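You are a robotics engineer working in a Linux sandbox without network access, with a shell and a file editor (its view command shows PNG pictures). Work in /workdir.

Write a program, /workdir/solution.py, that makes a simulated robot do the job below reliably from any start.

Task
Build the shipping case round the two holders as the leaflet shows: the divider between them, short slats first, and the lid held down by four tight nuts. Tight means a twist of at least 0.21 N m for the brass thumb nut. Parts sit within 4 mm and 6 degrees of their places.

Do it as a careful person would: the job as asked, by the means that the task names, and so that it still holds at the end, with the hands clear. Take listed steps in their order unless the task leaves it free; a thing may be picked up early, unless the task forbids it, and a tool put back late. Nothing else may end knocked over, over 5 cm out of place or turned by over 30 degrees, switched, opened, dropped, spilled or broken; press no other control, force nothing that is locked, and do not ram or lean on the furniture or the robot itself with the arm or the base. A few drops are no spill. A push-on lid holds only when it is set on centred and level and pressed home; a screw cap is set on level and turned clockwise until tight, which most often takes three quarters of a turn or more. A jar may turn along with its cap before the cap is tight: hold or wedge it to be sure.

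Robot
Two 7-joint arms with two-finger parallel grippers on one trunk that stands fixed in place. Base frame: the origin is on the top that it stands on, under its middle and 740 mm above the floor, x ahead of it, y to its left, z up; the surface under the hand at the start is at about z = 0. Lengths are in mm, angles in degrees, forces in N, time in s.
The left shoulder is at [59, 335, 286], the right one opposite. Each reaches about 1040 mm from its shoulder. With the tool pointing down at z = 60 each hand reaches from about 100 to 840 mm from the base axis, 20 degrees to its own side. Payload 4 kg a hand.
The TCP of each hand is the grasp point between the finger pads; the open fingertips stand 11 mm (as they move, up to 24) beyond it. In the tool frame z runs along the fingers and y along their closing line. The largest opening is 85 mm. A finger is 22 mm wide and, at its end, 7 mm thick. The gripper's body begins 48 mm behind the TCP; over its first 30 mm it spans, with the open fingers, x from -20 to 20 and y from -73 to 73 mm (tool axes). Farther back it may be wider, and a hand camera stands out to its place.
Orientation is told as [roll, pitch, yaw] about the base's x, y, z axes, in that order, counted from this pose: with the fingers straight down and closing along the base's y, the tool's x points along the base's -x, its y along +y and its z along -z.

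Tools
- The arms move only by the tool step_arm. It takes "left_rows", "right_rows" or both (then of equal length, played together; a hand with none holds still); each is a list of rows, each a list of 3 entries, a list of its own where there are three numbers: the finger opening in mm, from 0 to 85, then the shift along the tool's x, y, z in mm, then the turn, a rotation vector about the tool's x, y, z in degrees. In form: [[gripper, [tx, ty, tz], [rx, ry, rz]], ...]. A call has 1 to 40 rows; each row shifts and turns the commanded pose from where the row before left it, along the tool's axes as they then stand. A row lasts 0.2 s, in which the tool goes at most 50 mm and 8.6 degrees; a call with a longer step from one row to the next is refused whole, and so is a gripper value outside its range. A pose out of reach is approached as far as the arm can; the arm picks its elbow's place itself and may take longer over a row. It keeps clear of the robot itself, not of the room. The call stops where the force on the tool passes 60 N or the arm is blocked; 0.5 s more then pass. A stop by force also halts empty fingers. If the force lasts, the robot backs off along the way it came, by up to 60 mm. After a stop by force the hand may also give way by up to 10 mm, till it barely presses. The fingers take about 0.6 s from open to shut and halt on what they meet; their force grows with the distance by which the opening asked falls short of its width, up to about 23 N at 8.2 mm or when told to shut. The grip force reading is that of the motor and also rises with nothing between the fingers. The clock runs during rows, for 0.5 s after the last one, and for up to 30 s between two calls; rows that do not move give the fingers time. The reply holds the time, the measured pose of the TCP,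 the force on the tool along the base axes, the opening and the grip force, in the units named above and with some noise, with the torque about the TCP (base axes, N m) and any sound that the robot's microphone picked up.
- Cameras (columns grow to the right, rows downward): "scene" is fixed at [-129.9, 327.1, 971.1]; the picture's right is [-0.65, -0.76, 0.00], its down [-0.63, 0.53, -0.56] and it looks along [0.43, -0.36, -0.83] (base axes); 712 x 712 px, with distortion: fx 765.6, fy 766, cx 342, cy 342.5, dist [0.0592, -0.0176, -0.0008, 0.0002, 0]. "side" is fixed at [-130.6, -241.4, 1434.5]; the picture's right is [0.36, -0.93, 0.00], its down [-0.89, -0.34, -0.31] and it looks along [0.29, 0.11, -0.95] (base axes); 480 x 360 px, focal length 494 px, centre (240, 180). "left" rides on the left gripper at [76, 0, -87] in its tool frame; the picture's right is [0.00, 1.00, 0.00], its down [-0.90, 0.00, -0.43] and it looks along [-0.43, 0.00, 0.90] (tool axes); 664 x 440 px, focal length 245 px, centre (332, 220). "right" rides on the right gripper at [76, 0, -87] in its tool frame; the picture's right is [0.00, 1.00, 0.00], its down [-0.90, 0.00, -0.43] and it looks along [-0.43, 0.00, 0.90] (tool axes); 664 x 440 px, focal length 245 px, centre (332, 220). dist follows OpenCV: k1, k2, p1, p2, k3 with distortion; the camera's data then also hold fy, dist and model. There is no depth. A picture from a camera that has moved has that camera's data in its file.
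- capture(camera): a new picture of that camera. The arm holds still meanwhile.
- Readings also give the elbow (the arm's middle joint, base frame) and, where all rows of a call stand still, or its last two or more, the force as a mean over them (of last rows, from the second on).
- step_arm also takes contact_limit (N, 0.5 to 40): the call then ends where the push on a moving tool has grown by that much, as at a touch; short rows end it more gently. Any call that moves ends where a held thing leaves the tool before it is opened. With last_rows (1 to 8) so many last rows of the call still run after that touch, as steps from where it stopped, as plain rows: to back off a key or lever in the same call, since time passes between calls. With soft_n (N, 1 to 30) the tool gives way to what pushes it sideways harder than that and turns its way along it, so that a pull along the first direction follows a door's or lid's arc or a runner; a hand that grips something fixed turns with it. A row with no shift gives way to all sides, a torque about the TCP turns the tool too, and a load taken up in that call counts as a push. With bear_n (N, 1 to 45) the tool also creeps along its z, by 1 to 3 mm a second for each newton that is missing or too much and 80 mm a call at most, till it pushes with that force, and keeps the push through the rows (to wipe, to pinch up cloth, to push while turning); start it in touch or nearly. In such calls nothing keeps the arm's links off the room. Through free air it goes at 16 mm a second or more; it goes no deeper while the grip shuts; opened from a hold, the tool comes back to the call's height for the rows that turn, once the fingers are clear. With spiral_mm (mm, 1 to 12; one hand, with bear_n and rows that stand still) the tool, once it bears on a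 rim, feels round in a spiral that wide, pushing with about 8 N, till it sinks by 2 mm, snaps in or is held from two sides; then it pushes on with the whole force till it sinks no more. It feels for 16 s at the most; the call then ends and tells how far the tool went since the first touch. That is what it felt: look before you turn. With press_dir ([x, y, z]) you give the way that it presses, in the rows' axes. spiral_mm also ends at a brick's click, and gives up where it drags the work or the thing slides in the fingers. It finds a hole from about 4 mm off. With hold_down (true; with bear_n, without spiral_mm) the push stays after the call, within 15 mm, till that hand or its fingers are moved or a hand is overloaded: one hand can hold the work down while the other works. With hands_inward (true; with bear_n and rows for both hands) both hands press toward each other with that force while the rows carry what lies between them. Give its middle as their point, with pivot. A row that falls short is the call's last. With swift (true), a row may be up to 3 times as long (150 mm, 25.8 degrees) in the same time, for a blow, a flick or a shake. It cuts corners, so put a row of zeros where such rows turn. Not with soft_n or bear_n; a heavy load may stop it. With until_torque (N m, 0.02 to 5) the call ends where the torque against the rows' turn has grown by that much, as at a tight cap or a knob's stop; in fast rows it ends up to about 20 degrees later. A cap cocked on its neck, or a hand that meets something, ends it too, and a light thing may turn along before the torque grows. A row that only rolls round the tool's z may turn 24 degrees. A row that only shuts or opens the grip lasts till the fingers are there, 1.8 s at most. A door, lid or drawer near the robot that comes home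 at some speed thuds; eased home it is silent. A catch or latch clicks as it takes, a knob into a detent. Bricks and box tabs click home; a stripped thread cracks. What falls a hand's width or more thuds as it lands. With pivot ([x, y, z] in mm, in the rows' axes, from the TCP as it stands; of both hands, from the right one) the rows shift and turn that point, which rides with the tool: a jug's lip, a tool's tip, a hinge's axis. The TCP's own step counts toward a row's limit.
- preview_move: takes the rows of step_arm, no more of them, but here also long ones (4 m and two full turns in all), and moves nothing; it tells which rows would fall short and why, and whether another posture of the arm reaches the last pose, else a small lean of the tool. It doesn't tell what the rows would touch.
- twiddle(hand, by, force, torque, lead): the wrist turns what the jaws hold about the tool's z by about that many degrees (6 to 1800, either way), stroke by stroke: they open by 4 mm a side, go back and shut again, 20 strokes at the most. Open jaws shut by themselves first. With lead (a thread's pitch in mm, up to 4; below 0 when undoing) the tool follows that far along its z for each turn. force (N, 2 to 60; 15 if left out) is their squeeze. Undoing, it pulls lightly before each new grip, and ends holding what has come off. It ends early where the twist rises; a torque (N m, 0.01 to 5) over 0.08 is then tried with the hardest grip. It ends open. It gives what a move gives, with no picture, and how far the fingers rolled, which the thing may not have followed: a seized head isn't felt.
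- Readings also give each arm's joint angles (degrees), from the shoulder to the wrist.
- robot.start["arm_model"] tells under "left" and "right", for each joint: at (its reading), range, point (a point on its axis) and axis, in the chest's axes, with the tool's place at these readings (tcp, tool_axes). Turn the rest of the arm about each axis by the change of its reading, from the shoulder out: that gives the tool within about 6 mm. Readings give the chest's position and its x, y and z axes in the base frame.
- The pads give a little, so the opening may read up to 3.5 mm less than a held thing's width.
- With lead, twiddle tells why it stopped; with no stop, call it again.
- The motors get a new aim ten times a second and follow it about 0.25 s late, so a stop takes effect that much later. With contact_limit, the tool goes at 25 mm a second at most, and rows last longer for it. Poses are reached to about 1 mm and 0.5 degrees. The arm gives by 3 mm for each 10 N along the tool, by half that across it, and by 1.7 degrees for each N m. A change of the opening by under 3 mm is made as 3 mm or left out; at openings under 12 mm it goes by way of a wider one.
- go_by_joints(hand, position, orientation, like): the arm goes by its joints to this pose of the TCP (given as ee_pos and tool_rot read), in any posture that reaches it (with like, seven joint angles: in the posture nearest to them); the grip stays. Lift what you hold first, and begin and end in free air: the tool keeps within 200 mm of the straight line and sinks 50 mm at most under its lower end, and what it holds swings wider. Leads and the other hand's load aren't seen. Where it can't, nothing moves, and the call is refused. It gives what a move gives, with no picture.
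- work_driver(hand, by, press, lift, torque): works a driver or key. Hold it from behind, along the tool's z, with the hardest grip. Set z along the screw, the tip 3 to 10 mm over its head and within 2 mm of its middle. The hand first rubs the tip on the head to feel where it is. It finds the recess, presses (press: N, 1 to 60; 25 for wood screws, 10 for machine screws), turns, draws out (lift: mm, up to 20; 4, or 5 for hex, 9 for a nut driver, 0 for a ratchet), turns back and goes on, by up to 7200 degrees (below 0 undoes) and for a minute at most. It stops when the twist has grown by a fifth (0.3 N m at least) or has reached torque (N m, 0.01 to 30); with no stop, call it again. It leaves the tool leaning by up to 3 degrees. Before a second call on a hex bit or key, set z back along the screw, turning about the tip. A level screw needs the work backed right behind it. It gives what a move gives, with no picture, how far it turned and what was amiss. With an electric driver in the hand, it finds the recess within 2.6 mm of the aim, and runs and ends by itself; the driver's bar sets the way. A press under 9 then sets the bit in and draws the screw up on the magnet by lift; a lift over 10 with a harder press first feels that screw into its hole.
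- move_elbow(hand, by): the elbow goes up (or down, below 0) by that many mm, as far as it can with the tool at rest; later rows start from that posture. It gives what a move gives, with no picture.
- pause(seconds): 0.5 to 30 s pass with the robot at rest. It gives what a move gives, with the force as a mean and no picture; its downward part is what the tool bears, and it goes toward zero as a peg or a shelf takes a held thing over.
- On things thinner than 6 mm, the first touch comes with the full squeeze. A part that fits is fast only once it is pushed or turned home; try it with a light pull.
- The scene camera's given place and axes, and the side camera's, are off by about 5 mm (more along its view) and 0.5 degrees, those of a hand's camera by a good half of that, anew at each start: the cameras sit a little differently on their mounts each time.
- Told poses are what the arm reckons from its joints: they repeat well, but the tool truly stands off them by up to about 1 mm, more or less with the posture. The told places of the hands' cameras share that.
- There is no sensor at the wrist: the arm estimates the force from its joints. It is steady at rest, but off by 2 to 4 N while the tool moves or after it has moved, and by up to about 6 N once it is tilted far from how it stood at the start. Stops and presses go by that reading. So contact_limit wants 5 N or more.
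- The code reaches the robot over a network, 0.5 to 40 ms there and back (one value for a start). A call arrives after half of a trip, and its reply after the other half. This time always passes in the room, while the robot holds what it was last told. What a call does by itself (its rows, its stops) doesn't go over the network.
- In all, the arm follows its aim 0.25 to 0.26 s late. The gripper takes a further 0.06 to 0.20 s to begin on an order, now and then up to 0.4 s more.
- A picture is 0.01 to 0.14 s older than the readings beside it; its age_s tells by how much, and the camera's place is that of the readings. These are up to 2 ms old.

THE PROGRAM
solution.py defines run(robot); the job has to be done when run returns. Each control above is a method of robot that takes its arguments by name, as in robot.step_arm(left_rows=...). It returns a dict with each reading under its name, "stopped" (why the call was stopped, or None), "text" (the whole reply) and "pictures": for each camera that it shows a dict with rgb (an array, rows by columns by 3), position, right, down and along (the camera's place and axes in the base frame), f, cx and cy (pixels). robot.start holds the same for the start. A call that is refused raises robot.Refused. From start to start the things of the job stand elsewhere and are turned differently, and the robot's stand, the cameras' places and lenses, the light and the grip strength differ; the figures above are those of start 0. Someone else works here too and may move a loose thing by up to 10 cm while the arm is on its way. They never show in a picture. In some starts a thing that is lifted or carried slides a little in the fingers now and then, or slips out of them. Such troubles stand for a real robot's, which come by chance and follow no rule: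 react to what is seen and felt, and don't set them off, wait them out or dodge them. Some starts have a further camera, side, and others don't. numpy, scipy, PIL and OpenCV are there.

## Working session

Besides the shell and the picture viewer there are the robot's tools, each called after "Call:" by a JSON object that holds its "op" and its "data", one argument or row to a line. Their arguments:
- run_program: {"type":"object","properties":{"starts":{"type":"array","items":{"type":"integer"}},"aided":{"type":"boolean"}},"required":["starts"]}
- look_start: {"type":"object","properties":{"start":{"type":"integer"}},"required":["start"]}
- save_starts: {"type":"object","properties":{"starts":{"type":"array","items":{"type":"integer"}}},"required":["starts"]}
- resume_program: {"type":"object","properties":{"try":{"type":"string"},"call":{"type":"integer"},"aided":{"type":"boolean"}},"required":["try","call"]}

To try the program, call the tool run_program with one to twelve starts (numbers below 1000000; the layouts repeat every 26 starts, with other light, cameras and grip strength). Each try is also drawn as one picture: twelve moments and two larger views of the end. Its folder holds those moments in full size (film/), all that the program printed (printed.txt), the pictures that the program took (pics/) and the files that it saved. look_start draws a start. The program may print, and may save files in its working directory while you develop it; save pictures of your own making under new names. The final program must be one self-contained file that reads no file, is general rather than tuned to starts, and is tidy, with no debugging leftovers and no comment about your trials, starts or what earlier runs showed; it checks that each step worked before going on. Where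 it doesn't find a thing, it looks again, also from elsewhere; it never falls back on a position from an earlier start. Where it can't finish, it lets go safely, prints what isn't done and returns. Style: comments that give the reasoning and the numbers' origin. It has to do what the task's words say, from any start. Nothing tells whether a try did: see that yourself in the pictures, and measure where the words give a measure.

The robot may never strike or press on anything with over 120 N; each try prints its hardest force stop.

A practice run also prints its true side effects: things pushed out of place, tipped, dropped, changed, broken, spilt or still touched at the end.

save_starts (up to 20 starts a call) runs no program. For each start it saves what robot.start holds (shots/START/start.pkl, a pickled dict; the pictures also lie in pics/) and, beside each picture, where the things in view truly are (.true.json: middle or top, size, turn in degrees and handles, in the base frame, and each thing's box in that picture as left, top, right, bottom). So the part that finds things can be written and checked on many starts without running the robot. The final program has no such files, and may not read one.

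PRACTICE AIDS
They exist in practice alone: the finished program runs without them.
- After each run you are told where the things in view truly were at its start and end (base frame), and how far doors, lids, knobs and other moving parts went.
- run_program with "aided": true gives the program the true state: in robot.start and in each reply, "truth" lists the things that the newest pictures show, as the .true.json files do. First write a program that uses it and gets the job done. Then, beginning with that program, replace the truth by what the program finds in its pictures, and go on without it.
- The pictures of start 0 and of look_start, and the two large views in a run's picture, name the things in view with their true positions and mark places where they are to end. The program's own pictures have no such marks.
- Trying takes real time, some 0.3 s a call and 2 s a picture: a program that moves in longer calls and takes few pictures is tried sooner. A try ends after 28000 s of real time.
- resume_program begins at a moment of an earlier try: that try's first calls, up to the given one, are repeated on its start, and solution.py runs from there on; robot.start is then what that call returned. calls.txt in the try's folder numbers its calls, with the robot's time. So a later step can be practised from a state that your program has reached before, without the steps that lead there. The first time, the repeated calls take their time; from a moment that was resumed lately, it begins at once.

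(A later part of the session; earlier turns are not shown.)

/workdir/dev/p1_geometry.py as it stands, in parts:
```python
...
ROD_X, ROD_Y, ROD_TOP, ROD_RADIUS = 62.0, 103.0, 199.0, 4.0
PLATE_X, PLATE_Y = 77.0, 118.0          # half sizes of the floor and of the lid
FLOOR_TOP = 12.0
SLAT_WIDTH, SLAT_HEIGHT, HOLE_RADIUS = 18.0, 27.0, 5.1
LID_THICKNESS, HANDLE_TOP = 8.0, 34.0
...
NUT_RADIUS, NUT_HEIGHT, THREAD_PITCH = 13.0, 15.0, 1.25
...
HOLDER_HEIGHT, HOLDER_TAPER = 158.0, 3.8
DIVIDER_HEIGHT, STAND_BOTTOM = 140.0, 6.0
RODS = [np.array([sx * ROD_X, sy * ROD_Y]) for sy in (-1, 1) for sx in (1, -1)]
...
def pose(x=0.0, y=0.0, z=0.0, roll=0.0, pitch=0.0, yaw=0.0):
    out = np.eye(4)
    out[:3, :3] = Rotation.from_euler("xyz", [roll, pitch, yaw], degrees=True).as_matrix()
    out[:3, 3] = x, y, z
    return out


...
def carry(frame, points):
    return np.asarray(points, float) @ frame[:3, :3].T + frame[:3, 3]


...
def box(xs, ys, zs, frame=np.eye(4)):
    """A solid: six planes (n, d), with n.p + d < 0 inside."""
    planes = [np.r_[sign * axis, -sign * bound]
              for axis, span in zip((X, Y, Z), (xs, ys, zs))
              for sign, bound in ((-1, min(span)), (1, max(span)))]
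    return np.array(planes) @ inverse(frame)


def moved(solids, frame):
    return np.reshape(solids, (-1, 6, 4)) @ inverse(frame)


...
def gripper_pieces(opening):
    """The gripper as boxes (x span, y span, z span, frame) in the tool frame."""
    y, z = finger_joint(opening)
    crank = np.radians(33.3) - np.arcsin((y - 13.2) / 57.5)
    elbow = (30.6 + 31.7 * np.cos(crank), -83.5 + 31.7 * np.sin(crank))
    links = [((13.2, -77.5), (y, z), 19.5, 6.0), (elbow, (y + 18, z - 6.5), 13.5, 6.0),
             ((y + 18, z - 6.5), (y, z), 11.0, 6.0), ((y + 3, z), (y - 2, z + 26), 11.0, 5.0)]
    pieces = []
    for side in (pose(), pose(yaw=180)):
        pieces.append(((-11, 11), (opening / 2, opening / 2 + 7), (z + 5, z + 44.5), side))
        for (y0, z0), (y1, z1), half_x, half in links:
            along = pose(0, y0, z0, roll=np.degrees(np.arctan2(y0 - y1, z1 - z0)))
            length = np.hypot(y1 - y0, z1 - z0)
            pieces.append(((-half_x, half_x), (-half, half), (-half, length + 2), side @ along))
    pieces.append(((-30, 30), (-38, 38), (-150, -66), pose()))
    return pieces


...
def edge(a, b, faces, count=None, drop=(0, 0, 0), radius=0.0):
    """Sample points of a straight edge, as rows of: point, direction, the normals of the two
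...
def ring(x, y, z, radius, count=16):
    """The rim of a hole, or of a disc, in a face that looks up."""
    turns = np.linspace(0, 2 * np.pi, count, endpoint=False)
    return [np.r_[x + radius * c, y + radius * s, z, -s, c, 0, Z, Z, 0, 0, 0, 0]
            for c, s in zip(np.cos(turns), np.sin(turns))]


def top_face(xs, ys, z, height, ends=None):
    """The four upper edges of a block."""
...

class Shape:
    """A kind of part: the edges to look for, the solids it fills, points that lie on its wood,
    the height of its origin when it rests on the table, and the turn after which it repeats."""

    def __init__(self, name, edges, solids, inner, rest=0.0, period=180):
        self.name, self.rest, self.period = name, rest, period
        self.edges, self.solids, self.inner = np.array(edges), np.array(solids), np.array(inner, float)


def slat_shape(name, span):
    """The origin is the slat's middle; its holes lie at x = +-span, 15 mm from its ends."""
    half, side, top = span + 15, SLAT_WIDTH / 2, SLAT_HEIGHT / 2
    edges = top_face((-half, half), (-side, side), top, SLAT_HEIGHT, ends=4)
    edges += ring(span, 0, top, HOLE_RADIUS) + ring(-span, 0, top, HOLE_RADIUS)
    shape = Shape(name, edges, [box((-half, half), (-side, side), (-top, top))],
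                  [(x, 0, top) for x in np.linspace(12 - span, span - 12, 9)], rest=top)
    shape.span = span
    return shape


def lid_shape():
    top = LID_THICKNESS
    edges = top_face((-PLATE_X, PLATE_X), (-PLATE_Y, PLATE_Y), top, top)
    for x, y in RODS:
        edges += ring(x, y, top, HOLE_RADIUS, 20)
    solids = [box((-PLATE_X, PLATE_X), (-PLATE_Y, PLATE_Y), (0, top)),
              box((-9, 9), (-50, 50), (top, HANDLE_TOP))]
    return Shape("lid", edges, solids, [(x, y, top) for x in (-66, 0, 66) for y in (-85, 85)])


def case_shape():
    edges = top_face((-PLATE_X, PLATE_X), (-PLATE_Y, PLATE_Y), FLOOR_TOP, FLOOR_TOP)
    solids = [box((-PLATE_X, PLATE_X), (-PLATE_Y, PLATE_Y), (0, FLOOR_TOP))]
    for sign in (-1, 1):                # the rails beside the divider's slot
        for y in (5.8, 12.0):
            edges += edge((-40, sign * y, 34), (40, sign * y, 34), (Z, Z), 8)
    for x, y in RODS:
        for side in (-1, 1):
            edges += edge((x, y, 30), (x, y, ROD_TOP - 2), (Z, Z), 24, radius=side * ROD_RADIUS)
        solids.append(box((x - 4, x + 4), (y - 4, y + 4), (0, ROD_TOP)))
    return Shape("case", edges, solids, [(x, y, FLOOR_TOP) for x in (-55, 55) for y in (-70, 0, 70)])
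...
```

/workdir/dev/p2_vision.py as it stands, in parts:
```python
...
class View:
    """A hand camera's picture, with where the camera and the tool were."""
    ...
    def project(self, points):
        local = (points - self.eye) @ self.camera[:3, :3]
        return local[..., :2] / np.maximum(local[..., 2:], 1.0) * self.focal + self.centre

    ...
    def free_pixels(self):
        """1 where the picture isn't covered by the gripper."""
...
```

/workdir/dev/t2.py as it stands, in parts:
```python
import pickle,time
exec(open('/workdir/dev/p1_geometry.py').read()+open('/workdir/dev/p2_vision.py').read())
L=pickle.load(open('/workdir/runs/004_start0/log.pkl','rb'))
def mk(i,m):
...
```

View /workdir/start0/pics/000_scene.png

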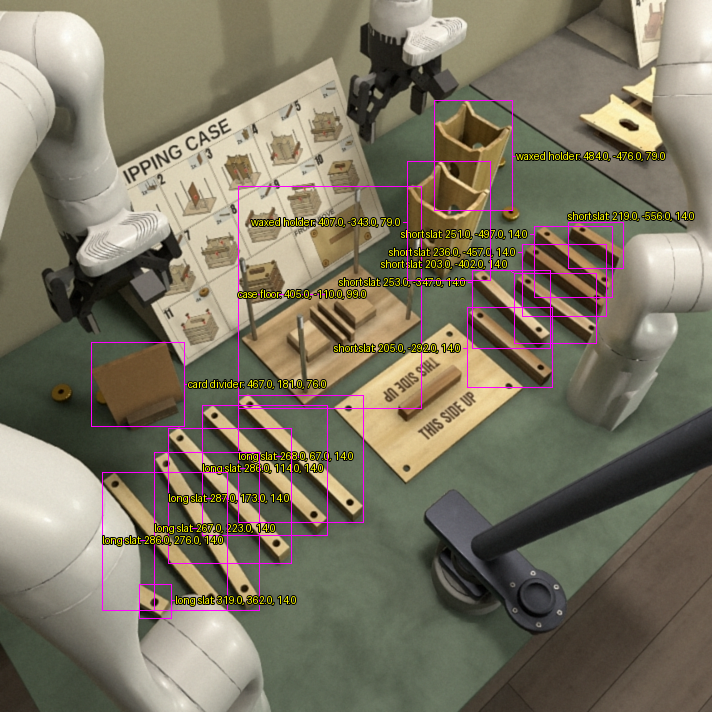

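```bash
cd /workdir && ls runs/006_start0 runs/006_start0/pics | head -60; cat runs/006_start0/printed.txt | cut -c1-260 | head -80; ls shots/0 shots/0/pics; cat shots/0/pics/000_scene.true.json | head -c 3000
```

```text
runs/006_start0:
calls.txt
film
film.png
log.pkl
pics
printed.txt
solution.py

runs/006_start0/pics:
085_right.json
085_right.png
092_right.json
092_right.png
099_right.json
099_right.png
101_right.json
101_right.png
104_right.json
104_right.png
108_right.json
108_right.png
115_right.json
115_right.png
117_right.json
117_right.png
121_right.json
121_right.png
127_left.json
127_left.png
134_left.json
134_left.png
136_left.json
136_left.png
140_left.json
140_left.png
143_left.json
143_left.png
150_left.json
150_left.png
152_left.json
152_left.png
155_left.json
155_left.png
158_scene.json
158_scene.png
161_right.json
161_right.png
168_right.json
168_right.png
170_right.json
170_right.png
173_right.json
173_right.png
177_right.json
177_right.png
183_right.json
183_right.png
185_right.json
185_right.png
right to [ 405. -300.  300.] [   0.    0. -170.] -> [404.6, -300.5, 298.8] [0.0, -0.1, -170.3] F [-0.1, -1.1, 2.2] M [0.23, -0.02, -0.07] w 34.9 0.0 stop  [] t 64.1 q [-38.9, 11.4, -51.8, 100.1, 9.3, 73.1, -5.3]
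right to [ 481.2 -441.1  230. ] [   3.8    0.  -175.4] -> [479.7, -440.1, 228.0] [3.5, 0.0, -175.8] F [0.8, -1.5, 1.3] M [0.16, 0.15, -0.03] w 34.9 0.1 stop  [] t 66.2 q [-41.4, 26.5, -42.2, 95.2, 23.0, 66.0, -3.2]
right to [ 481.2 -441.1  140. ] [   3.8    0.  -175.4] -> [480.3, -440.4, 138.8] [3.5, 0.0, -175.9] F [-1.0, -0.8, 2.1] M [0.11, -0.04, 0.04] w 34.9 0.1 stop  [] t 68.7 q [-38.2, 33.5, -38.0, 103.4, 29.9, 52.6, -9.8]
right to [ 481.2 -441.1  140. ] [   3.8    0.  -175.4] -> [480.4, -440.3, 138.8] [3.5, 0.0, -175.8] F [-0.6, -0.6, 2.0] M [0.14, -0.04, 0.05] w 7.7 22.7 stop  [] t 69.8 q [-38.2, 33.5, -38.1, 103.4, 29.9, 52.6, -9.8]
right to [ 481.2 -441.1  360. ] [   3.8    0.  -175.4] -> [480.3, -441.0, 358.3] [3.5, -0.1, -175.8] F [0.4, -2.3, 2.2] M [0.51, 0.07, 0.06] w 7.7 22.8 stop  [] t 71.3 q [-41.6, 21.2, -43.9, 77.1, 18.1, 87.4, 3.1]
right to [405. -28. 360.] [  3.8   0.  180. ] -> [406.6, -27.6, 359.4] [3.6, 0.0, 180.0] F [-0.7, -2.0, -0.5] M [0.27, -0.13, 0.05] w 7.7 22.7 stop  [] t 73.8 q [15.9, 28.9, -48.3, 68.0, 23.0, 94.8, -59.7]
right to [405. -28. 185.] [  3.8   0.  180. ] -> [406.1, -27.4, 184.4] [3.6, -0.1, 179.6] F [-0.8, -0.6, 1.0] M [0.11, -0.13, -0.07] w 7.7 22.5 stop  [] t 75.2 q [15.8, 36.2, -43.9, 90.8, 28.5, 67.4, -67.2]
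right to [405. -28. 145.] [  3.8   0.  180. ] -> [405.9, -27.2, 150.2] [3.6, -0.1, 179.7] F [-1.2, -0.5, 3.2] M [0.18, -0.22, -0.09] w 7.7 22.7 stop stopped in row 8 (right hand): the force on the tool changed by as muc [] t 77.5 q [16.3, 38.9, -43.1, 93.6, 31
right to [405.  -28.  150.2] [  3.8   0.  180. ] -> [405.9, -27.2, 150.2] [3.6, -0.1, 179.7] F [-0.7, -0.7, 2.9] M [0.11, -0.22, -0.1] w 25.0 0.1 stop  [] t 78.7 q [16.3, 38.9, -43.0, 93.6, 31.2, 62.9, -69.5]
right to [405. -28. 260.] [  3.8   0.  180. ] -> [406.3, -27.8, 259.3] [3.6, -0.1, 179.7] F [0.5, -0.8, 1.0] M [0.1, 0.06, -0.04] w 25.0 0.0 stop  [] t 80.5 q [15.1, 31.5, -45.5, 82.8, 24.3, 78.3, -62.9]
cap right  0
right to [ 400. -300.  280.] [  0.   0. -90.] -> [400.0, -300.3, 279.0] [0.0, 0.6, -90.2] F [1.0, -1.9, 1.6] M [0.17, 0.23, 0.0] w 25.0 0.0 stop  [] t 83.5 q [-55.2, 28.8, -86.6, 103.3, 29.2, 76.4, 51.5]
right to [ 400. -300.  280.] [  0.   0. -10.] -> [400.3, -299.8, 278.7] [0.2, 0.1, -10.1] F [1.0, -0.9, 2.8] M [0.09, 0.03, -0.01] w 25.0 0.0 stop  [] t 86.0 q [-50.2, 47.6, -104.9, 103.3, 45.4, 91.6, 110.3]
right to [ 262.6 -348.   280. ] [ 0.  25.  -5.1] -> [262.4, -347.0, 279.0] [0.2, 24.7, -5.5] F [0.5, -1.0, 3.4] M [0.24, -0.09, -0.06] w 35.8 0.1 stop  [] t 87.3 q [-58.7, 54.1, -108.4, 108.4, 27.8, 104.0, 114.2]
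right to [ 262.6 -348.    96.3] [ 0.  25.  -5.1] -> [262.0, -346.7, 96.1] [0.3, 25.1, -5.3] F [-0.1, -1.0, 3.3] M [0.03, -0.26, -0.11] w 35.8 0.0 stop  [] t 89.6 q [-53.0, 69.8, -88.8, 124.6, 49.4, 84.8, 108.8]
cap right pre 1
right to [ 262.6 -348.    36.3] [ 0.  25.  -5.1] -> [261.4, -346.1, 35.7] [0.4, 25.2, -5.2] F [0.5, 0.0, 2.8] M [-0.11, 0.04, 0.05] w 35.8 0.1 stop  [] t 91.0 q [-51.0, 76.5, -81.3, 126.6, 58.9, 80.8, 106.3]
right to [ 262.6 -348.    36.3] [ 0.  25.  -5.1] -> [261.5, -346.1, 35.8] [0.3, 25.2, -5.3] F [0.4, -0.2, 2.5] M [-0.1, 0.05, 0.05] w 17.9 22.6 stop  [] t 92.1 q [-51.0, 76.4, -81.3, 126.6, 58.9, 80.8, 106.3]
right to [ 262.6 -348.   286.3] [ 0.  25.  -5.1] -> [261.8, -347.1, 286.5] [0.3, 25.2, -5.2] F [1.1, -0.2, 1.8] M [-0.06, 0.18, -0.06] w 17.9 22.7 stop  [] t 93.9 q [-58.7, 53.4, -108.3, 107.3, 26.9, 105.0, 115.0]
right to [414.9  -7.  286.3] [ 0. 25.  0.] -> [415.4, -5.9, 286.2] [0.0, 25.2, -0.2] F [1.1, -2.5, 1.9] M [0.3, 0.04, -0.35] w 17.9 23.2 stop  [] t 96.3 q [8.9, 59.0, -79.7, 55.3, 34.8, 109.6, 109.7]
right to [414.9  -7.  242.3] [ 0. 25.  0.] -> [416.5, -6.8, 242.3] [0.1, 25.2, -0.3] F [0.9, -0.3, 2.5] M [-0.03, 0.0, -0.12] w 17.9 23.1 stop  [] t 97.4 q [6.9, 62.1, -79.9, 60.9, 37.1, 104.3, 109.0]
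cap right hover 2
right to [414.9  -7.  201.3] [ 0. 25.  0.] -> [416.1, -6.7, 234.4] [0.1, 25.2, -0.2] F [0.4, -0.8, 3.1] M [-0.04, -0.08, -0.1] w 17.9 23.0 stop stopped in row 4 (right hand): the force on the tool changed by as muc [] t 98.8 q [6.7, 62.5, -79.4, 61.8, 37.2, 10
cap right in 3
right to [414.9  -7.  234.4] [ 0. 25.  0.] -> [416.1, -6.7, 234.4] [0.0, 25.2, -0.2] F [0.2, -0.4, 2.5] M [-0.03, -0.1, -0.11] w 30.1 0.1 stop  [] t 100.1 q [6.7, 62.5, -79.4, 61.8, 37.2, 103.3, 109.0]
["right joints allow a turn about the tool's z of: [330.0, -80.0]", 'chest position: [-0.0, -0.1, 285.9]', 'chest axes: [[1.0, 0.0, 0.0], [0.0, 1.0, 0.0], [0.0, 0.0, 1.0]]']
right to [414.9  -7.  286.3] [ 0. 25.  0.] -> [416.0, -6.1, 286.9] [0.1, 25.1, -0.2] F [0.6, -1.9, 2.5] M [0.34, -0.07, -0.24] w 30.1 0.0 stop  [] t 101.2 q [8.8, 58.9, -79.8, 55.2, 34.8, 109.6, 109.8]
cap right after 4
right to [ 215.2 -292.5  280. ] [-0.  25.  -0.8] -> [215.0, -291.3, 279.6] [0.4, 25.0, -0.8] F [1.2, -2.0, 1.3] M [0.25, 0.12, -0.12] w 35.8 0.2 stop  [] t 103.3 q [-52.5, 50.4, -111.8, 115.0, 21.8, 97.0, 107.6]
right to [ 215.2 -292.5   96.3] [-0.  25.  -0.8] -> [214.0, -291.0, 95.8] [0.1, 25.4, -0.7] F [-0.6, -1.3, 3.9] M [0.22, -0.3, -0.27] w 35.8 0.0 stop  [] t 104.8 q [-42.2, 64.7, -87.0, 132.6, 46.1, 74.0, 100.5]
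cap right pre 5
right to [ 215.2 -292.5   36.3] [-0.  25.  -0.8] -> [213.9, -291.1, 36.1] [0.1, 25.3, -0.8] F [-1.0, -1.0, 2.5] M [0.08, -0.27, -0.1] w 35.8 0.0 stop  [] t 106.2 q [-38.9, 70.8, -77.1, 134.9, 57.5, 68.2, 96.8]
right to [ 215.2 -292.5   36.3] [-0.  25.  -0.8] -> [213.9, -291.1, 36.1] [0.1, 25.3, -0.8] F [-1.0, -1.1, 2.3] M [0.08, -0.26, -0.09] w 17.9 22.6 stop  [] t 107.3 q [-38.9, 70.8, -77.1, 134.9, 57.5, 68.2, 96.8]
right to [ 215.2 -292.5  286.3] [-0.  25.  -0.8] -> [215.0, -291.7, 286.5] [0.0, 25.3, -0.8] F [-0.1, -0.7, 2.7] M [0.22, -0.13, -0.11] w 17.9 22.6 stop  [] t 109.2 q [-52.6, 49.5, -111.8, 113.9, 21.0, 98.0, 108.2]
right to [ 414.9 -213.   286.3] [ 0. 25.  0.] -> [415.0, -212.6, 285.3] [0.3, 25.2, -0.2] F [1.5, -2.8, 1.6] M [0.44, 0.25, -0.27] w 17.9 23.2 stop  [] t 110.7 q [-22.7, 54.1, -85.6, 76.9, 32.5, 108.0, 121.4]
right to [ 414.9 -213.   242.3] [ 0. 25.  0.] -> [415.9, -212.6, 241.9] [0.3, 25.2, -0.3] F [0.8, -2.4, 1.6] M [0.31, -0.02, -0.15] w 17.9 22.6 stop  [] t 111.8 q [-23.4, 57.0, -83.8, 81.8, 35.0, 102.6, 121.1]
cap right hover 6
right to [ 414.9 -213.   201.3] [ 0. 25.  0.] -> [414.6, -212.5, 201.5] [0.3, 25.2, -0.3] F [1.1, -1.4, 4.0] M [0.23, -0.14, -0.15] w 17.9 23.0 stop  [] t 114.2 q [-23.6, 59.7, -81.7, 85.8, 37.4, 97.8, 120.6]
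cap right in 7
right to [ 414.9 -213.   201.3] [ 0. 25.  0.] -> [414.6, -212.5, 201.5] [0.3, 25.2, -0.3] F [1.0, -1.4, 4.5] M [0.23, -0.13, -0.15] w 30.1 0.1 stop  ['heard: thud'] t 115.5 q [-23.6, 59.7, -81.7, 85.8, 37.4, 97.8, 120.6]
['chest position: [-0.0, -0.1, 285.9]', 'chest axes: [[1.0, 0.0, 0.0], [0.0, 1.0, 0.0], [0.0, 0.0, 1.0]]', 'heard: thud']
right to [ 414.9 -213.   286.3] [ 0. 25.  0.] -> [415.2, -212.7, 286.4] [0.4, 25.1, -0.2] F [0.0, -1.4, 1.7] M [0.29, -0.07, -0.29] w 30.1 0.1 stop  [] t 116.6 q [-22.8, 54.0, -85.6, 76.9, 32.5, 107.9, 121.4]
cap right after 8
right to [ 400. -400.  300.] [  0.   0. -20.] -> [399.1, -399.7, 299.5] [0.4, 0.0, -20.2] F [0.4, -0.7, 2.4] M [0.15, 0.06, 0.03] w 30.1 0.0 stop  [] t 118.1 q [-68.1, 43.4, -102.9, 99.7, 41.8, 91.3, 121.8]
left to [400. 250. 300.] [ 0.  0. 20.] -> [400.2, 249.7, 300.0] [-0.1, -0.1, 20.0] F [-1.8, 0.1, -1.7] M [-0.08, -0.25, -0.02] w 30.1 0.1 stop  [] t 119.8 q [4.1, 7.0, -10.1, 100.5, 1.3, 72.4, 145.5]
left to [272.1  66.7 280. ] [ 0.  10.   3.3] -> [272.2, 67.5, 280.7] [0.0, 10.0, 3.3] F [-1.1, 0.3, -0.9] M [0.01, -0.16, 0.04] w 35.8 0.1 stop  [] t 122.1 q [23.5, 12.4, -25.1, 99.9, -2.7, 75.1, 129.1]
left to [272.1  66.7  98.1] [ 0.  10.   3.3] -> [272.6, 66.8, 98.8] [0.0, 10.0, 3.3] F [-0.1, 0.4, -0.7] M [-0.09, 0.02, 0.02] w 35.8 0.0 stop  [] t 123.8 q [28.4, 29.1, -21.4, 117.2, 3.7, 41.8, 126.0]
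cap left pre 9
left to [272.1  66.7  38.1] [ 0.  10.   3.3] -> [272.3, 67.0, 38.4] [0.0, 10.0, 3.3] F [-1.8, -0.5, -1.4] M [0.03, -0.22, 0.03] w 35.8 0.1 stop  [] t 125.1 q [30.5, 37.1, -19.0, 119.9, 7.2, 31.3, 123.9]
left to [272.1  66.7  38.1] [ 0.  10.   3.3] -> [271.5, 66.3, 38.5] [0.0, 10.0, 3.3] F [-1.5, -0.1, -0.8] M [0.03, -0.08, 0.05] w 17.9 22.3 stop  [] t 127.0 q [30.7, 37.1, -19.0, 120.0, 7.2, 31.2, 123.7]
left to [272.1  66.7 288.1] [ 0.  10.   3.3] -> [271.6, 67.0, 289.0] [0.0, 10.0, 3.3] F [-1.3, -0.9, -1.6] M [0.14, -0.27, -0.12] w 17.9 22.7 stop  [] t 128.7 q [23.4, 12.0, -25.5, 98.7, -2.8, 76.7, 128.8]
left to [ 467.  -105.9  288.1] [-0. 10. 90.] -> [467.2, -107.0, 288.8] [0.2, 10.1, 90.2] F [-0.4, -0.3, -1.5] M [0.1, -0.07, -0.08] w 17.9 23.1 stop  [] t 131.4 q [41.4, 36.1, -3.4, 60.0, -5.4, 77.1, 46.6]
left to [ 467.  -105.9  244.1] [-0. 10. 90.] -> [467.0, -108.2, 247.6] [-0.1, 10.2, 89.9] F [-1.0, -3.0, 3.7] M [0.01, -0.12, 0.08] w 17.9 22.5 stop  [] t 132.6 q [41.2, 37.1, -3.9, 65.9, -5.2, 70.0, 47.4]
cap left hover 10
left to [ 467.  -105.9  203.1] [-0. 10. 90.] -> [466.8, -109.5, 242.4] [-0.4, 10.7, 89.7] F [0.2, 0.5, 0.7] M [0.01, 0.03, -0.03] w 17.9 22.7 stop stopped in row 4 (left hand): the force on the tool changed by as much [] t 133.8 q [41.0, 36.9, -4.2, 67.1, -5.2
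cap left in 11
left to [ 467.  -105.9  242.4] [-0. 10. 90.] -> [466.8, -109.5, 242.4] [-0.4, 10.7, 89.7] F [0.4, 0.2, -0.9] M [-0.19, 0.01, -0.04] w 30.1 0.1 stop  [] t 135.2 q [41.0, 36.9, -4.2, 67.1, -5.2, 68.4, 47.6]
["left joints allow a turn about the tool's z of: [160.0, -250.0]", 'chest position: [-0.0, -0.1, 285.9]', 'chest axes: [[1.0, 0.0, 0.0], [0.0, 1.0, 0.0], [0.0, 0.0, 1.0]]']
left to [ 467.  -105.9  288.1] [-0. 10. 90.] -> [466.5, -108.9, 288.1] [-0.4, 10.7, 89.7] F [-0.2, 0.1, -2.0] M [-0.11, 0.04, -0.03] w 30.1 0.1 stop  [] t 136.1 q [41.0, 35.6, -4.4, 61.0, -5.0, 75.7, 46.7]
cap left after 12
left to [289.8 114.5 280. ] [ 0.  10.   3.9] -> [289.7, 111.7, 277.3] [-0.6, 9.6, 3.4] F [0.0, 0.1, -0.7] M [0.09, -0.08, -0.15] w 35.8 0.1 stop  [] t 139.0 q [15.3, 9.9, -25.2, 103.3, -3.0, 74.4, 137.1]
left to [289.8 114.5  98.1] [ 0.  10.   3.9] -> [290.6, 110.7, 95.1] [-0.5, 9.8, 3.5] F [-0.8, 0.8, -1.6] M [-0.05, -0.08, -0.03] w 35.8 0.0 stop  [] t 140.6 q [21.2, 27.9, -20.9, 120.6, 3.9, 39.9, 132.9]
cap left pre 13
left to [289.8 114.5  38.1] [ 0.  10.   3.9] -> [291.3, 109.4, 35.3] [-0.5, 9.8, 3.5] F [-1.0, 0.2, -1.2] M [-0.07, -0.11, 0.01] w 35.8 0.1 stop  [] t 142.0 q [23.7, 36.4, -18.1, 123.1, 7.6, 29.1, 130.4]
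left to [289.8 114.5  38.1] [ 0.  10.   3.9] -> [291.3, 109.4, 35.4] [-0.5, 9.7, 3.5] F [-1.1, 0.0, -1.5] M [-0.04, -0.12, -0.01] w 17.9 23.0 stop  [] t 143.1 q [23.7, 36.4, -18.2, 123.1, 7.7, 29.1, 130.4]
left to [289.8 114.5 288.1] [ 0.  10.   3.9] -> [289.1, 112.1, 285.9] [-0.5, 9.8, 3.5] F [-0.2, -0.3, -1.9] M [0.04, 0.0, -0.22] w 17.9 22.7 stop  [] t 144.8 q [15.2, 9.5, -25.3, 102.1, -3.2, 76.1, 137.0]
left to [ 343.  -105.9  288.1] [-0. 10. 90.] -> [342.7, -109.3, 287.3] [-0.5, 10.6, 89.6] F [-0.6, -0.6, -0.7] M [0.14, -0.03, -0.05] w 17.9 22.5 stop  [] t 147.7 q [46.7, 24.4, -10.5, 80.5, -1.3, 66.5, 34.7]
left to [ 343.  -105.9  244.1] [-0. 10. 90.] -> [342.6, -110.0, 246.2] [-0.6, 10.5, 89.7] F [-1.1, -0.2, 3.4] M [0.13, -0.01, 0.14] w 17.9 22.1 stop  [] t 148.8 q [46.8, 26.3, -10.7, 85.4, -0.9, 59.7, 34.7]
cap left hover 14
left to [ 343.  -105.9  203.1] [-0. 10. 90.] -> [342.9, -109.7, 245.2] [-0.4, 10.5, 89.6] F [-1.6, -0.7, -0.9] M [0.06, -0.18, 0.03] w 17.9 22.5 stop stopped in row 2 (left hand): the force on the tool changed by as much ['heard: thud'] t 149.8 q [46.5, 26.3, 
cap left in 15
left to [ 343.  -105.9  245.2] [-0. 10. 90.] -> [342.9, -109.2, 245.9] [-0.4, 10.6, 89.6] F [-1.9, -0.3, -0.5] M [-0.01, -0.24, -0.01] w 30.1 0.1 stop  [] t 151.2 q [46.4, 26.3, -10.9, 85.5, -1.0, 59.7, 35.0]
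["left joints allow a turn about the tool's z of: [190.0, -260.0]", 'chest position: [-0.0, -0.1, 285.9]', 'chest axes: [[1.0, 0.0, 0.0], [0.0, 1.0, 0.0], [0.0, 0.0, 1.0]]']
left to [ 343.  -105.9  288.1] [-0. 10. 90.] -> [342.0, -109.0, 289.8] [-0.5, 10.6, 89.6] F [-1.2, -0.2, -0.8] M [0.1, -0.21, 0.01] w 30.1 0.0 stop  [] t 151.9 q [46.3, 24.3, -11.2, 80.3, -1.1, 66.8, 34.5]
cap left after 16
left to [400. 350. 300.] [ 0.  0. 40.] -> [401.0, 345.5, 297.1] [-0.6, 0.3, 40.1] F [-0.8, -0.3, -0.2] M [0.03, -0.1, -0.07] w 30.1 0.1 stop  [] t 155.4 q [-4.0, 5.7, -0.6, 102.4, -0.6, 71.7, 143.5]
cap scene  17
right to [ 213.  -401.8  280. ] [ 0.  25.   2.2] -> [211.8, -400.6, 279.7] [0.3, 24.8, 2.2] F [2.0, -2.6, 1.0] M [0.41, 0.17, -0.18] w 35.8 0.2 stop  [] t 157.0 q [-73.3, 49.2, -110.7, 114.7, 26.6, 105.0, 131.5]
right to [ 213.  -401.8   96.3] [ 0.  25.   2.2] -> [211.5, -399.5, 95.4] [0.3, 25.2, 2.2] F [0.9, -1.5, 3.3] M [0.25, -0.04, -0.22] w 35.8 0.0 stop  [] t 158.5 q [-62.7, 64.4, -86.6, 132.3, 49.7, 82.8, 121.6]
cap right pre 18
shots/0:
pics
start.pkl

shots/0/pics:
000_left.json
000_left.png
000_left.true.json
000_right.json
000_right.png
000_right.true.json
000_scene.json
000_scene.png
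000_scene.true.json
000_side.json
000_side.png
000_side.true.json
{"time_s": 0.0, "things": [{"name": "case floor", "centre": [405.0, -110.0, 99.0], "size": [236.0, 154.0, 199.0], "yaw": -90.0, "tilt": 0, "foot_top_z": [0.0, 199.0], "box": [238, 186, 421, 408]}, {"name": "short slat", "centre": [205.0, -292.0, 14.0], "size": [154.0, 18.0, 27.0], "yaw": -1.0, "tilt": 0, "foot_top_z": [0.0, 27.0], "box": [467, 307, 552, 387]}, {"name": "short slat", "centre": [253.0, -347.0, 14.0], "size": [154.0, 18.0, 27.0], "yaw": -5.0, "tilt": 0, "foot_top_z": [0.0, 27.0], "box": [472, 270, 550, 348]}, {"name": "long slat", "centre": [268.0, 67.0, 14.0], "size": [236.0, 18.0, 27.0], "yaw": 3.0, "tilt": 0, "foot_top_z": [0.0, 27.0], "box": [238, 395, 363, 522]}, {"name": "long slat", "centre": [286.0, 114.0, 14.0], "size": [236.0, 18.0, 27.0], "yaw": 4.0, "tilt": 0, "foot_top_z": [0.0, 27.0], "box": [202, 405, 327, 535]}, {"name": "short slat", "centre": [203.0, -402.0, 14.0], "size": [154.0, 18.0, 27.0], "yaw": 2.0, "tilt": 0, "foot_top_z": [0.0, 27.0], "box": [514, 273, 596, 343]}, {"name": "short slat", "centre": [236.0, -457.0, 14.0], "size": [154.0, 18.0, 27.0], "yaw": 0.0, "tilt": 0, "foot_top_z": [0.0, 27.0], "box": [522, 244, 606, 316]}, {"name": "long slat", "centre": [287.0, 173.0, 14.0], "size": [236.0, 18.0, 27.0], "yaw": 3.0, "tilt": 0, "foot_top_z": [0.0, 27.0], "box": [168, 428, 291, 563]}, {"name": "long slat", "centre": [267.0, 223.0, 14.0], "size": [236.0, 18.0, 27.0], "yaw": -5.0, "tilt": 0, "foot_top_z": [0.0, 27.0], "box": [154, 452, 259, 610]}, {"name": "short slat", "centre": [251.0, -497.0, 14.0], "size": [154.0, 18.0, 27.0], "yaw": -3.0, "tilt": 0, "foot_top_z": [0.0, 27.0], "box": [534, 226, 612, 297]}, {"name": "short slat", "centre": [219.0, -556.0, 14.0], "size":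 [154.0, 18.0, 27.0], "yaw": 4.0, "tilt": 0, "foot_top_z": [0.0, 27.0], "box": [568, 222, 623, 268]}, {"name": "long slat", "centre": [286.0, 276.0, 14.0], "size": [236.0, 18.0, 27.0], "yaw": 3.0, "tilt": 0, "foot_top_z": [0.0, 27.0], "box": [102, 472, 227, 610]}, {"name": "long slat", "centre": [319.0, 362.0, 14.0], "size": [236.0, 18.0, 27.0], "yaw": 21.0, "tilt": 0, "foot_top_z": [0.0, 27.0], "box": [139, 584, 171, 618]}, {"name": "waxed holder", "centre": [407.0, -343.0, 79.0], "size": [81.0, 96.0, 158.0], "yaw": -84.0, "tilt": 0, "foot_top_z": [0.0, 158.0], "box": [407, 161, 490, 280]}, {"name": "waxed holder", "centre": [484.0, -476.0, 79.0], "size": [81.0, 96.0, 158.0], "yaw": -85.0, "tilt": 0, "foot_top_z": [0.0, 158.0], "box": [434, 100, 512, 210]}, {"name": "card divider", "centre": [467.0, 181.0, 76.0], "size": [100.0, 6.0, 140.0], "yaw": -104.0, "tilt": 0, "foot_top_z": [6.0, 146.0], "box": [91, 342, 184, 426]}]}
```

```bash
cd /workdir && cat dev/mont.py && python3 dev/mont.py runs/006_start0/log.pkl tmp/a.jpg 1 2 6 7 8 10
```

```text
import pickle,cv2,numpy as np,sys
L=pickle.load(open(sys.argv[1],'rb'))
idx=[int(a) for a in sys.argv[3:]]
ims=[]
for i in idx:
    im=list(L[i]['pictures'].values())[0]['rgb'][...,::-1].copy()
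    im=cv2.resize(im,(664,440))
    cv2.putText(im,str(i),(10,30),0,1,(0,0,255),2); ims.append(im)
while len(ims)%3: ims.append(ims[0]*0)
cv2.imwrite(sys.argv[2],np.vstack([np.hstack(ims[i:i+3]) for i in range(0,len(ims),3)]))
```

View /workdir/tmp/a.jpg

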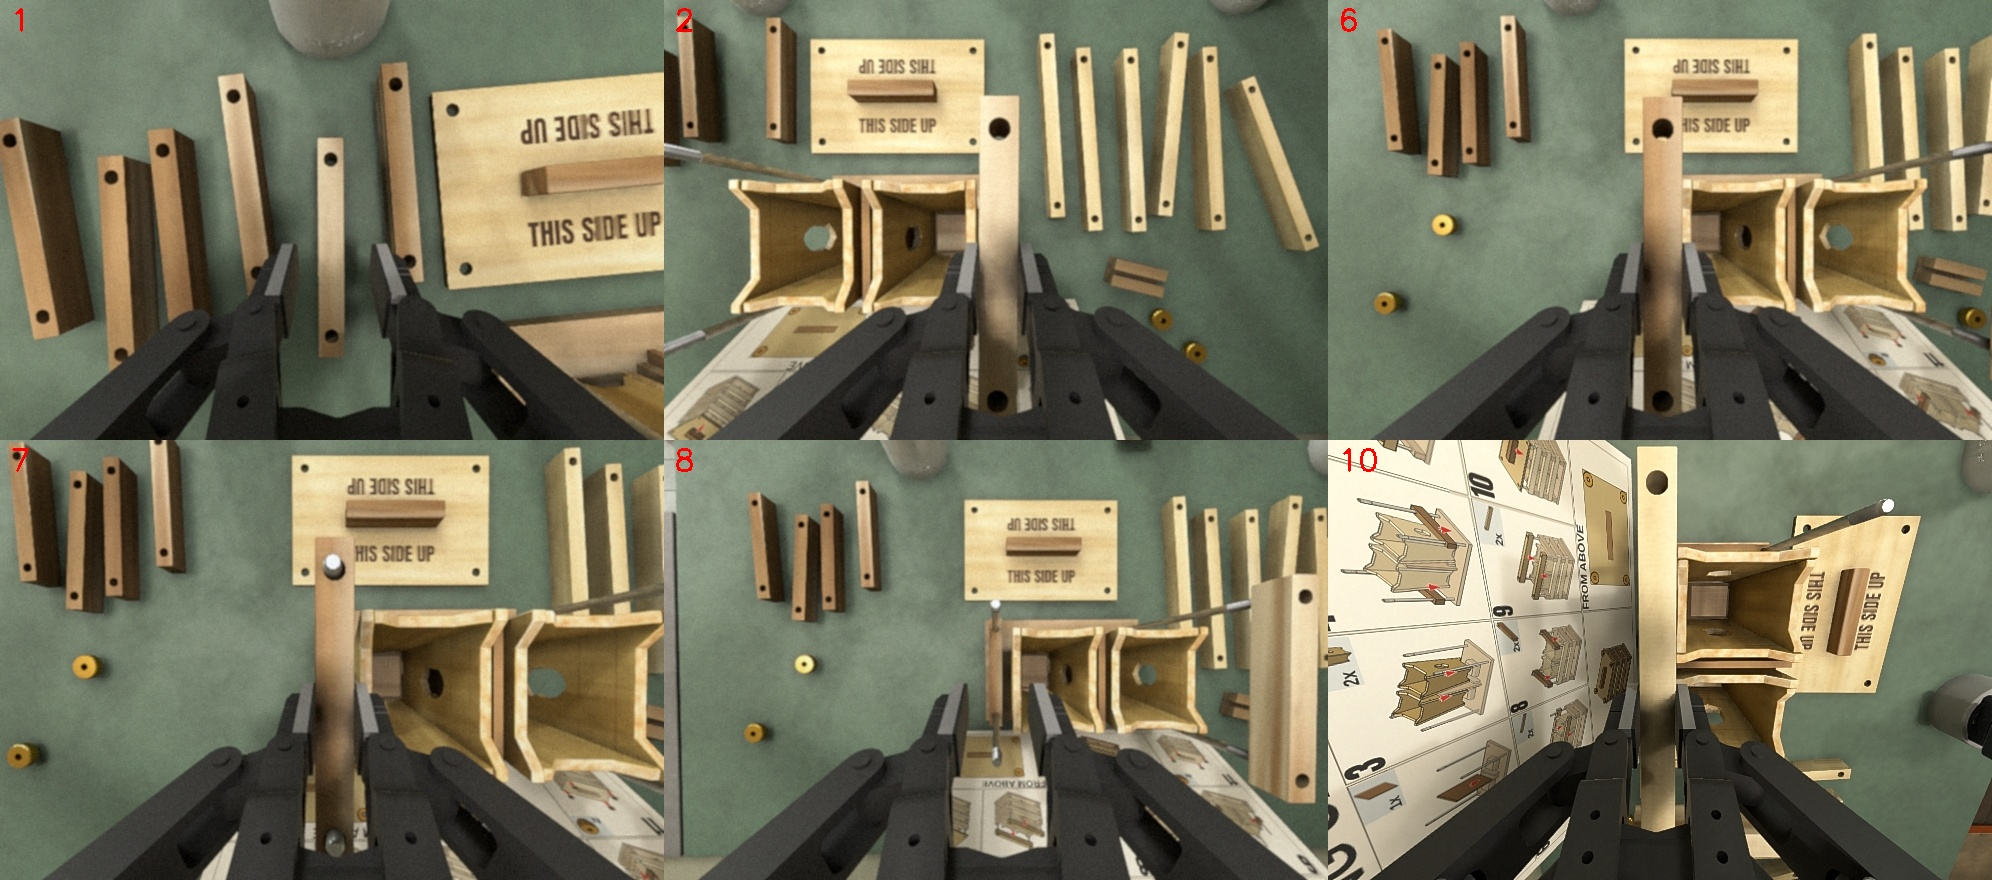

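```bash
cd /workdir && python3 - <<'E'
import pickle,json,glob,numpy as np
s=pickle.load(open('shots/0/start.pkl','rb'))
print(s.keys()); print(json.dumps(s['arm_model']['right'])[:1500])
print({k:(v if k!='rgb' else v.shape) for k,v in s['pictures']['right'].items()})
sizes={}
for i in range(26):
    s=pickle.load(open(f'shots/{i}/start.pkl','rb'))
    th=json.load(open(f'shots/{i}/pics/000_scene.true.json'))['things']
    for t in th: sizes.setdefault(t['name'],set()).add((tuple(sorted(t['size'])),tuple(t['foot_top_z'])))
    if i<8: print(i,s['chest position'],s['arm_model']['right']['joints'][1]['point'] if 'joints' in s['arm_model']['right'] else '',s['left_ee_pos'],s['right_ee_pos'],s['pictures']['right']['f'],s['pictures']['left']['rgb'].shape)
print(sizes)
E
grep -n -i -A6 preview runs/00[34]_start0/printed.txt | cut -c1-400 | head -30
```

```text
dict_keys(['stopped', 'text', 'time', 'left_ee_pos', 'left_tool_rot', 'left_ft_force', 'left_moment', 'left_grip_width', 'left_gripper_force', 'left_joint angles', 'left_elbow', 'right_ee_pos', 'right_tool_rot', 'right_ft_force', 'right_moment', 'right_grip_width', 'right_gripper_force', 'right_joint angles', 'right_elbow', 'chest position', 'chest axes', 'pictures', 'arm_model'])
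{"at": [-39.72, 38.49, -82.83, 90.91, 38.36, 84.78, 134.78], "range": [[-175.0, 175.0], [-126.0, 126.0], [-175.0, 175.0], [2.0, 145.0], [-175.0, 175.0], [-117.0, 117.0], [-175.0, 175.0]], "point": [[60.0, -330.0, -128.3], [56.6, -334.1, 0.0], [153.2, -422.7, 164.7], [250.7, -502.6, 333.3], [393.6, -351.5, 318.4], [467.7, -276.5, 308.9], [467.8, -276.3, 141.4]], "axis": [[0.0, 0.0, 1.0], [0.639, 0.7692, 0.0], [-0.4788, 0.3977, -0.7827], [-0.5176, 0.5922, 0.6176], [-0.7014, -0.707, 0.0901], [-0.7099, 0.7043, -0.0007], [-0.0011, -0.0001, 1.0]], "slides": [false, false, false, false, false, false, false], "tcp": [467.9, -276.3, -0.6], "tool_axes": [[-1.0, -0.0003, -0.0011], [-0.0003, 1.0, 0.0001], [0.0011, 0.0001, -1.0]]}
{'position': array([ 393.7, -275.6,  372.1]), 'right': array([ 5.e-04,  1.e+00, -6.e-04]), 'down': array([ 9.020e-01, -2.000e-04,  4.317e-01]), 'along': array([ 4.317e-01, -8.000e-04, -9.020e-01]), 'f': 245.0, 'cx': 332.0, 'cy': 220.0, 'age_s': 0.043, 'rgb': (440, 664, 3)}
0 [-0.0, -0.1, 285.9]  [427.6, 168.7, 290.5] [468.0, -276.2, 285.2] 245.0 (440, 664, 3)
1 [-0.3, 0.1, 285.7]  [475.7, 408.1, 354.9] [369.0, -70.9, 336.7] 245.0 (440, 664, 3)
2 [-0.1, -0.0, 285.7]  [439.0, 581.6, 311.2] [376.3, -0.5, 348.4] 245.0 (440, 664, 3)
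3 [-0.3, -0.0, 285.7]  [367.7, 276.1, 328.2] [535.0, -92.6, 275.7] 245.0 (440, 664, 3)
4 [-0.1, -0.0, 285.7]  [456.5, 295.5, 256.2] [498.2, -215.7, 301.8] 245.0 (440, 664, 3)
5 [-0.0, -0.1, 285.7]  [461.2, 287.9, 353.0] [375.6, -28.4, 307.6] 245.0 (440, 664, 3)
6 [0.0, 0.0, 285.9]  [510.8, 374.7, 269.6] [373.3, -46.5, 324.8] 245.0 (440, 664, 3)
7 [-0.0, 0.1, 285.8]  [477.2, 259.4, 272.0] [438.4, -138.6, 266.5] 245.0 (440, 664, 3)
{'case floor': {((154.0, 199.0, 236.0), (0.0, 199.0))}, 'short slat': {((18.0, 27.0, 154.0), (0.0, 27.0))}, 'long slat': {((18.0, 27.0, 236.0), (0.0, 27.0))}, 'waxed holder': {((81.0, 96.0, 158.0), (0.0, 158.0))}, 'card divider': {((6.0, 100.0, 140.0), (6.0, 146.0))}}
```

```bash
cd /workdir && python3 - <<'E'
import re
p=open('dev/p1_geometry.py').read()
i=p.index("class Shape:")
p=p[:i]+'''class Shape:
    """A kind of part. Its origin is the middle of its underside and the fingers close along its y.

    groups: sets of edges, each of which has to show; solids: the room it fills; inner: points on
    its material; feet: the points that have to find their seat; width: what the fingers span;
    rest: the origin's height on the table; period: the turn after which it looks the same."""

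    def __init__(self, name, groups, solids=(), inner=(), feet=(), width=0.0, rest=0.0, period=180):
        self.name, self.width, self.rest, self.period = name, width, rest, period
        self.edges = np.array([np.r_[row, k] for k, rows in enumerate(groups) for row in rows])
        self.solids, self.inner, self.feet = np.array(solids), np.array(inner, float), np.array(feet, float)


def slat_shape(name, span):
    """The holes lie at x = +-span, 15 mm from the ends."""
    xs, ys, top = (-span - 15, span + 15), (-SLAT_WIDTH / 2, SLAT_WIDTH / 2), SLAT_HEIGHT
    groups = [top_face(xs, ys, top, top, ends=4), ring(span, 0, top, HOLE_RADIUS), ring(-span, 0, top, HOLE_RADIUS)]
    return Shape(name, groups, [box(xs, ys, (0, top))], [(x, 0, top) for x in np.linspace(12 - span, span - 12, 9)],
                 [(span, 0, 0), (-span, 0, 0)], SLAT_WIDTH)


def lid_shape():
    """The long side and the handle run along x."""
    xs, ys, top = (-PLATE_Y, PLATE_Y), (-PLATE_X, PLATE_X), LID_THICKNESS
    groups = [top_face(xs, ys, top, top), [row for y, x in RODS for row in ring(x, y, top, HOLE_RADIUS, 20)]]
    solids = [box(xs, ys, (0, top)), box((-50, 50), (-9, 9), (top, HANDLE_TOP))]
    return Shape("lid", groups, solids, [(x, y, top) for x in (-85, 85) for y in (-66, 0, 66)],
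                 [(x, y, 0) for y, x in RODS], 18.0)


def case_shape():
    floor, rods = top_face((-PLATE_X, PLATE_X), (-PLATE_Y, PLATE_Y), FLOOR_TOP, FLOOR_TOP), []
    solids = [box((-PLATE_X, PLATE_X), (-PLATE_Y, PLATE_Y), (0, FLOOR_TOP))]
    for y in (-12.0, -5.8, 5.8, 12.0):      # the rails beside the divider's slot
        floor += edge((-40, y, RAIL_TOP), (40, y, RAIL_TOP), (Z, Z), 8)
    for x, y in RODS:
        for side in (-1, 1):
            rods += edge((x, y, 30), (x, y, ROD_TOP - 2), (Z, Z), 32, radius=side * ROD_RADIUS)
        solids.append(box((x - 4, x + 4), (y - 4, y + 4), (0, ROD_TOP)))
    return Shape("case", [floor, rods], solids, [(x, y, FLOOR_TOP) for x in (-55, 55) for y in (-70, 0, 70)])


def holder_shape():
    """An open tube that widens upward, known by its scalloped rim. The wide boards face y."""
    groups, solids, inner = [], [], []
    for turn in (pose(), pose(yaw=180)):
        rim = [[(x, y + (z - 144) * 0.066, z) for x, z in
                ((-48, 157), (-42, 157), (-27.4, 144), (27.4, 144), (42, 157), (48, 157))]
               for y in (32.4, 39.4)]
        rim += [[(x + (z - 146.5) * 0.07, y, z) for y, z in
                 ((-31, 155.5), (-17, 146.5), (17, 146.5), (31, 155.5))] for x in (39.6, 46.3)]
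        rim = [carry(turn, line) for line in rim]
        groups.append([row for line in rim for a, b in zip(line, line[1:])
                       for row in edge(a, b, (Z, Z), int(np.linalg.norm(b - a) // 5 + 1))])
        inner += list(carry(turn, [(-20, 35.9, 144), (20, 35.9, 144), (43, -10, 146.5), (43, 10, 146.5)]))
        for low, high, half in ((0, 75, 38), (75, 144, 44)):
            solids.append(box((-half, half), (-7, 0), (low, high), turn @ pose(y=29.9, roll=-HOLDER_TAPER)))
            solids.append(box((-7, 0), (6 - half, half - 6), (low, high), turn @ pose(x=34.5, pitch=4.6)))
        for x in (-1, 1):
            solids.append(box((34 * x, 48 * x), (25, 40), (144, HOLDER_HEIGHT), turn))
    return Shape("holder", groups, solids, inner, [(x, y, 0) for x in (-27, 27) for y in (-22, 22)], 7.5)


def divider_shape():
    top = DIVIDER_HEIGHT
    edges = top_face((-50, 50), (-3, 3), top, top, ends=2)
    for sx, sy in itertools.product((-1, 1), repeat=2):
        edges += edge((50 * sx, 3 * sy, 30), (50 * sx, 3 * sy, top), (sx * X, sy * Y), 10)
    return Shape("divider", [edges], [box((-50, 50), (-3, 3), (0, top))],
                 [(x, 0, z) for x in (-42, 0, 42) for z in (60, 100, top)],
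                 [(-40, 0, 0), (40, 0, 0)], 6.0, rest=STAND_BOTTOM)


def nut_shape():
    groups = [ring(0, 0, NUT_HEIGHT, NUT_RADIUS, 32), ring(0, 0, NUT_HEIGHT, 3.8, 16)]
    return Shape("nut", groups, [box((-12, 12), (-12, 12), (0, NUT_HEIGHT))],
                 [row[:3] for row in ring(0, 0, NUT_HEIGHT, 8.5, 6)], [(0, 0, 0)], 2 * NUT_RADIUS, period=0)


SHORT, LONG = slat_shape("short slat", ROD_X), slat_shape("long slat", ROD_Y)
LID, CASE, HOLDER, DIVIDER, NUT = lid_shape(), case_shape(), holder_shape(), divider_shape(), nut_shape()


class Part:
    """A shape at a pose; support is the share of its edges that the pictures bore out."""

    def __init__(self, shape, frame, support=1.0):
        self.shape, self.pose, self.support = shape, frame, support

    def solids(self):
        return moved(self.shape.solids, self.pose)


def joined(*solids):
    return np.concatenate([np.zeros((0, 6, 4))] + [np.reshape(some, (-1, 6, 4)) for some in solids])


def solids_of(parts):
    return joined(*(part.solids() for part in parts))


'''
p=p.replace("FLOOR_TOP = 12.0\n","FLOOR_TOP, RAIL_TOP, BLOCK_TOP = 12.0, 34.0, 36.0\n")
p=p.replace("pieces.append(((-30, 30), (-38, 38), (-150, -66), pose()))","pieces.append(((-30, 30), (-38, 38), (-150, -66), pose()))      # the palm")
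open('dev/p1_geometry.py','w').write(p)
E
cat > tmp/palm.py <<'E'
import pickle
exec(open('/workdir/dev/p1_geometry.py').read()+open('/workdir/dev/p2_vision.py').read())
L=pickle.load(open('/workdir/runs/004_start0/log.pkl','rb'))
def mk(i,m):
    d=L[i]; h=list(d['pictures'])[0]; r=d['read']
    return View(d['pictures'][h],pose(*r[h+'_ee_pos'],*r[h+'_tool_rot'])@pose(pitch=180),r[h+'_grip_width'],m)
ims=[]
for i in (0,14,31,38):
    v=mk(i,np.array([1.5,-.3,-.1,0,0,0]) if i>30 else np.array([-1.9,-.9,8.3,0,0,0])); f=v.free_pixels(); im=v.image[...,::-1].copy(); im[f==0]=im[f==0]*1.5+[0,0,50]
    for z in (-70,-60,-50,-40):
      for x in (0,20,30):
        px=v.project(carry(v.tool,[(x,0,z)]))[0]; cv2.circle(im,tuple(int(a) for a in px),2,(0,255,255),-1); cv2.putText(im,f'{x},{z}',(int(px[0])+4,int(px[1])),0,.3,(0,255,255))
    ims.append(im)
cv2.imwrite('/workdir/tmp/a.jpg',np.vstack([np.hstack(ims[:2]),np.hstack(ims[2:])]))
E
python3 tmp/palm.py
```

```text
[ WARN:0@0.657] global loadsave.cpp:1063 imwrite_ Unsupported depth image for selected encoder is fallbacked to CV_8U.
```

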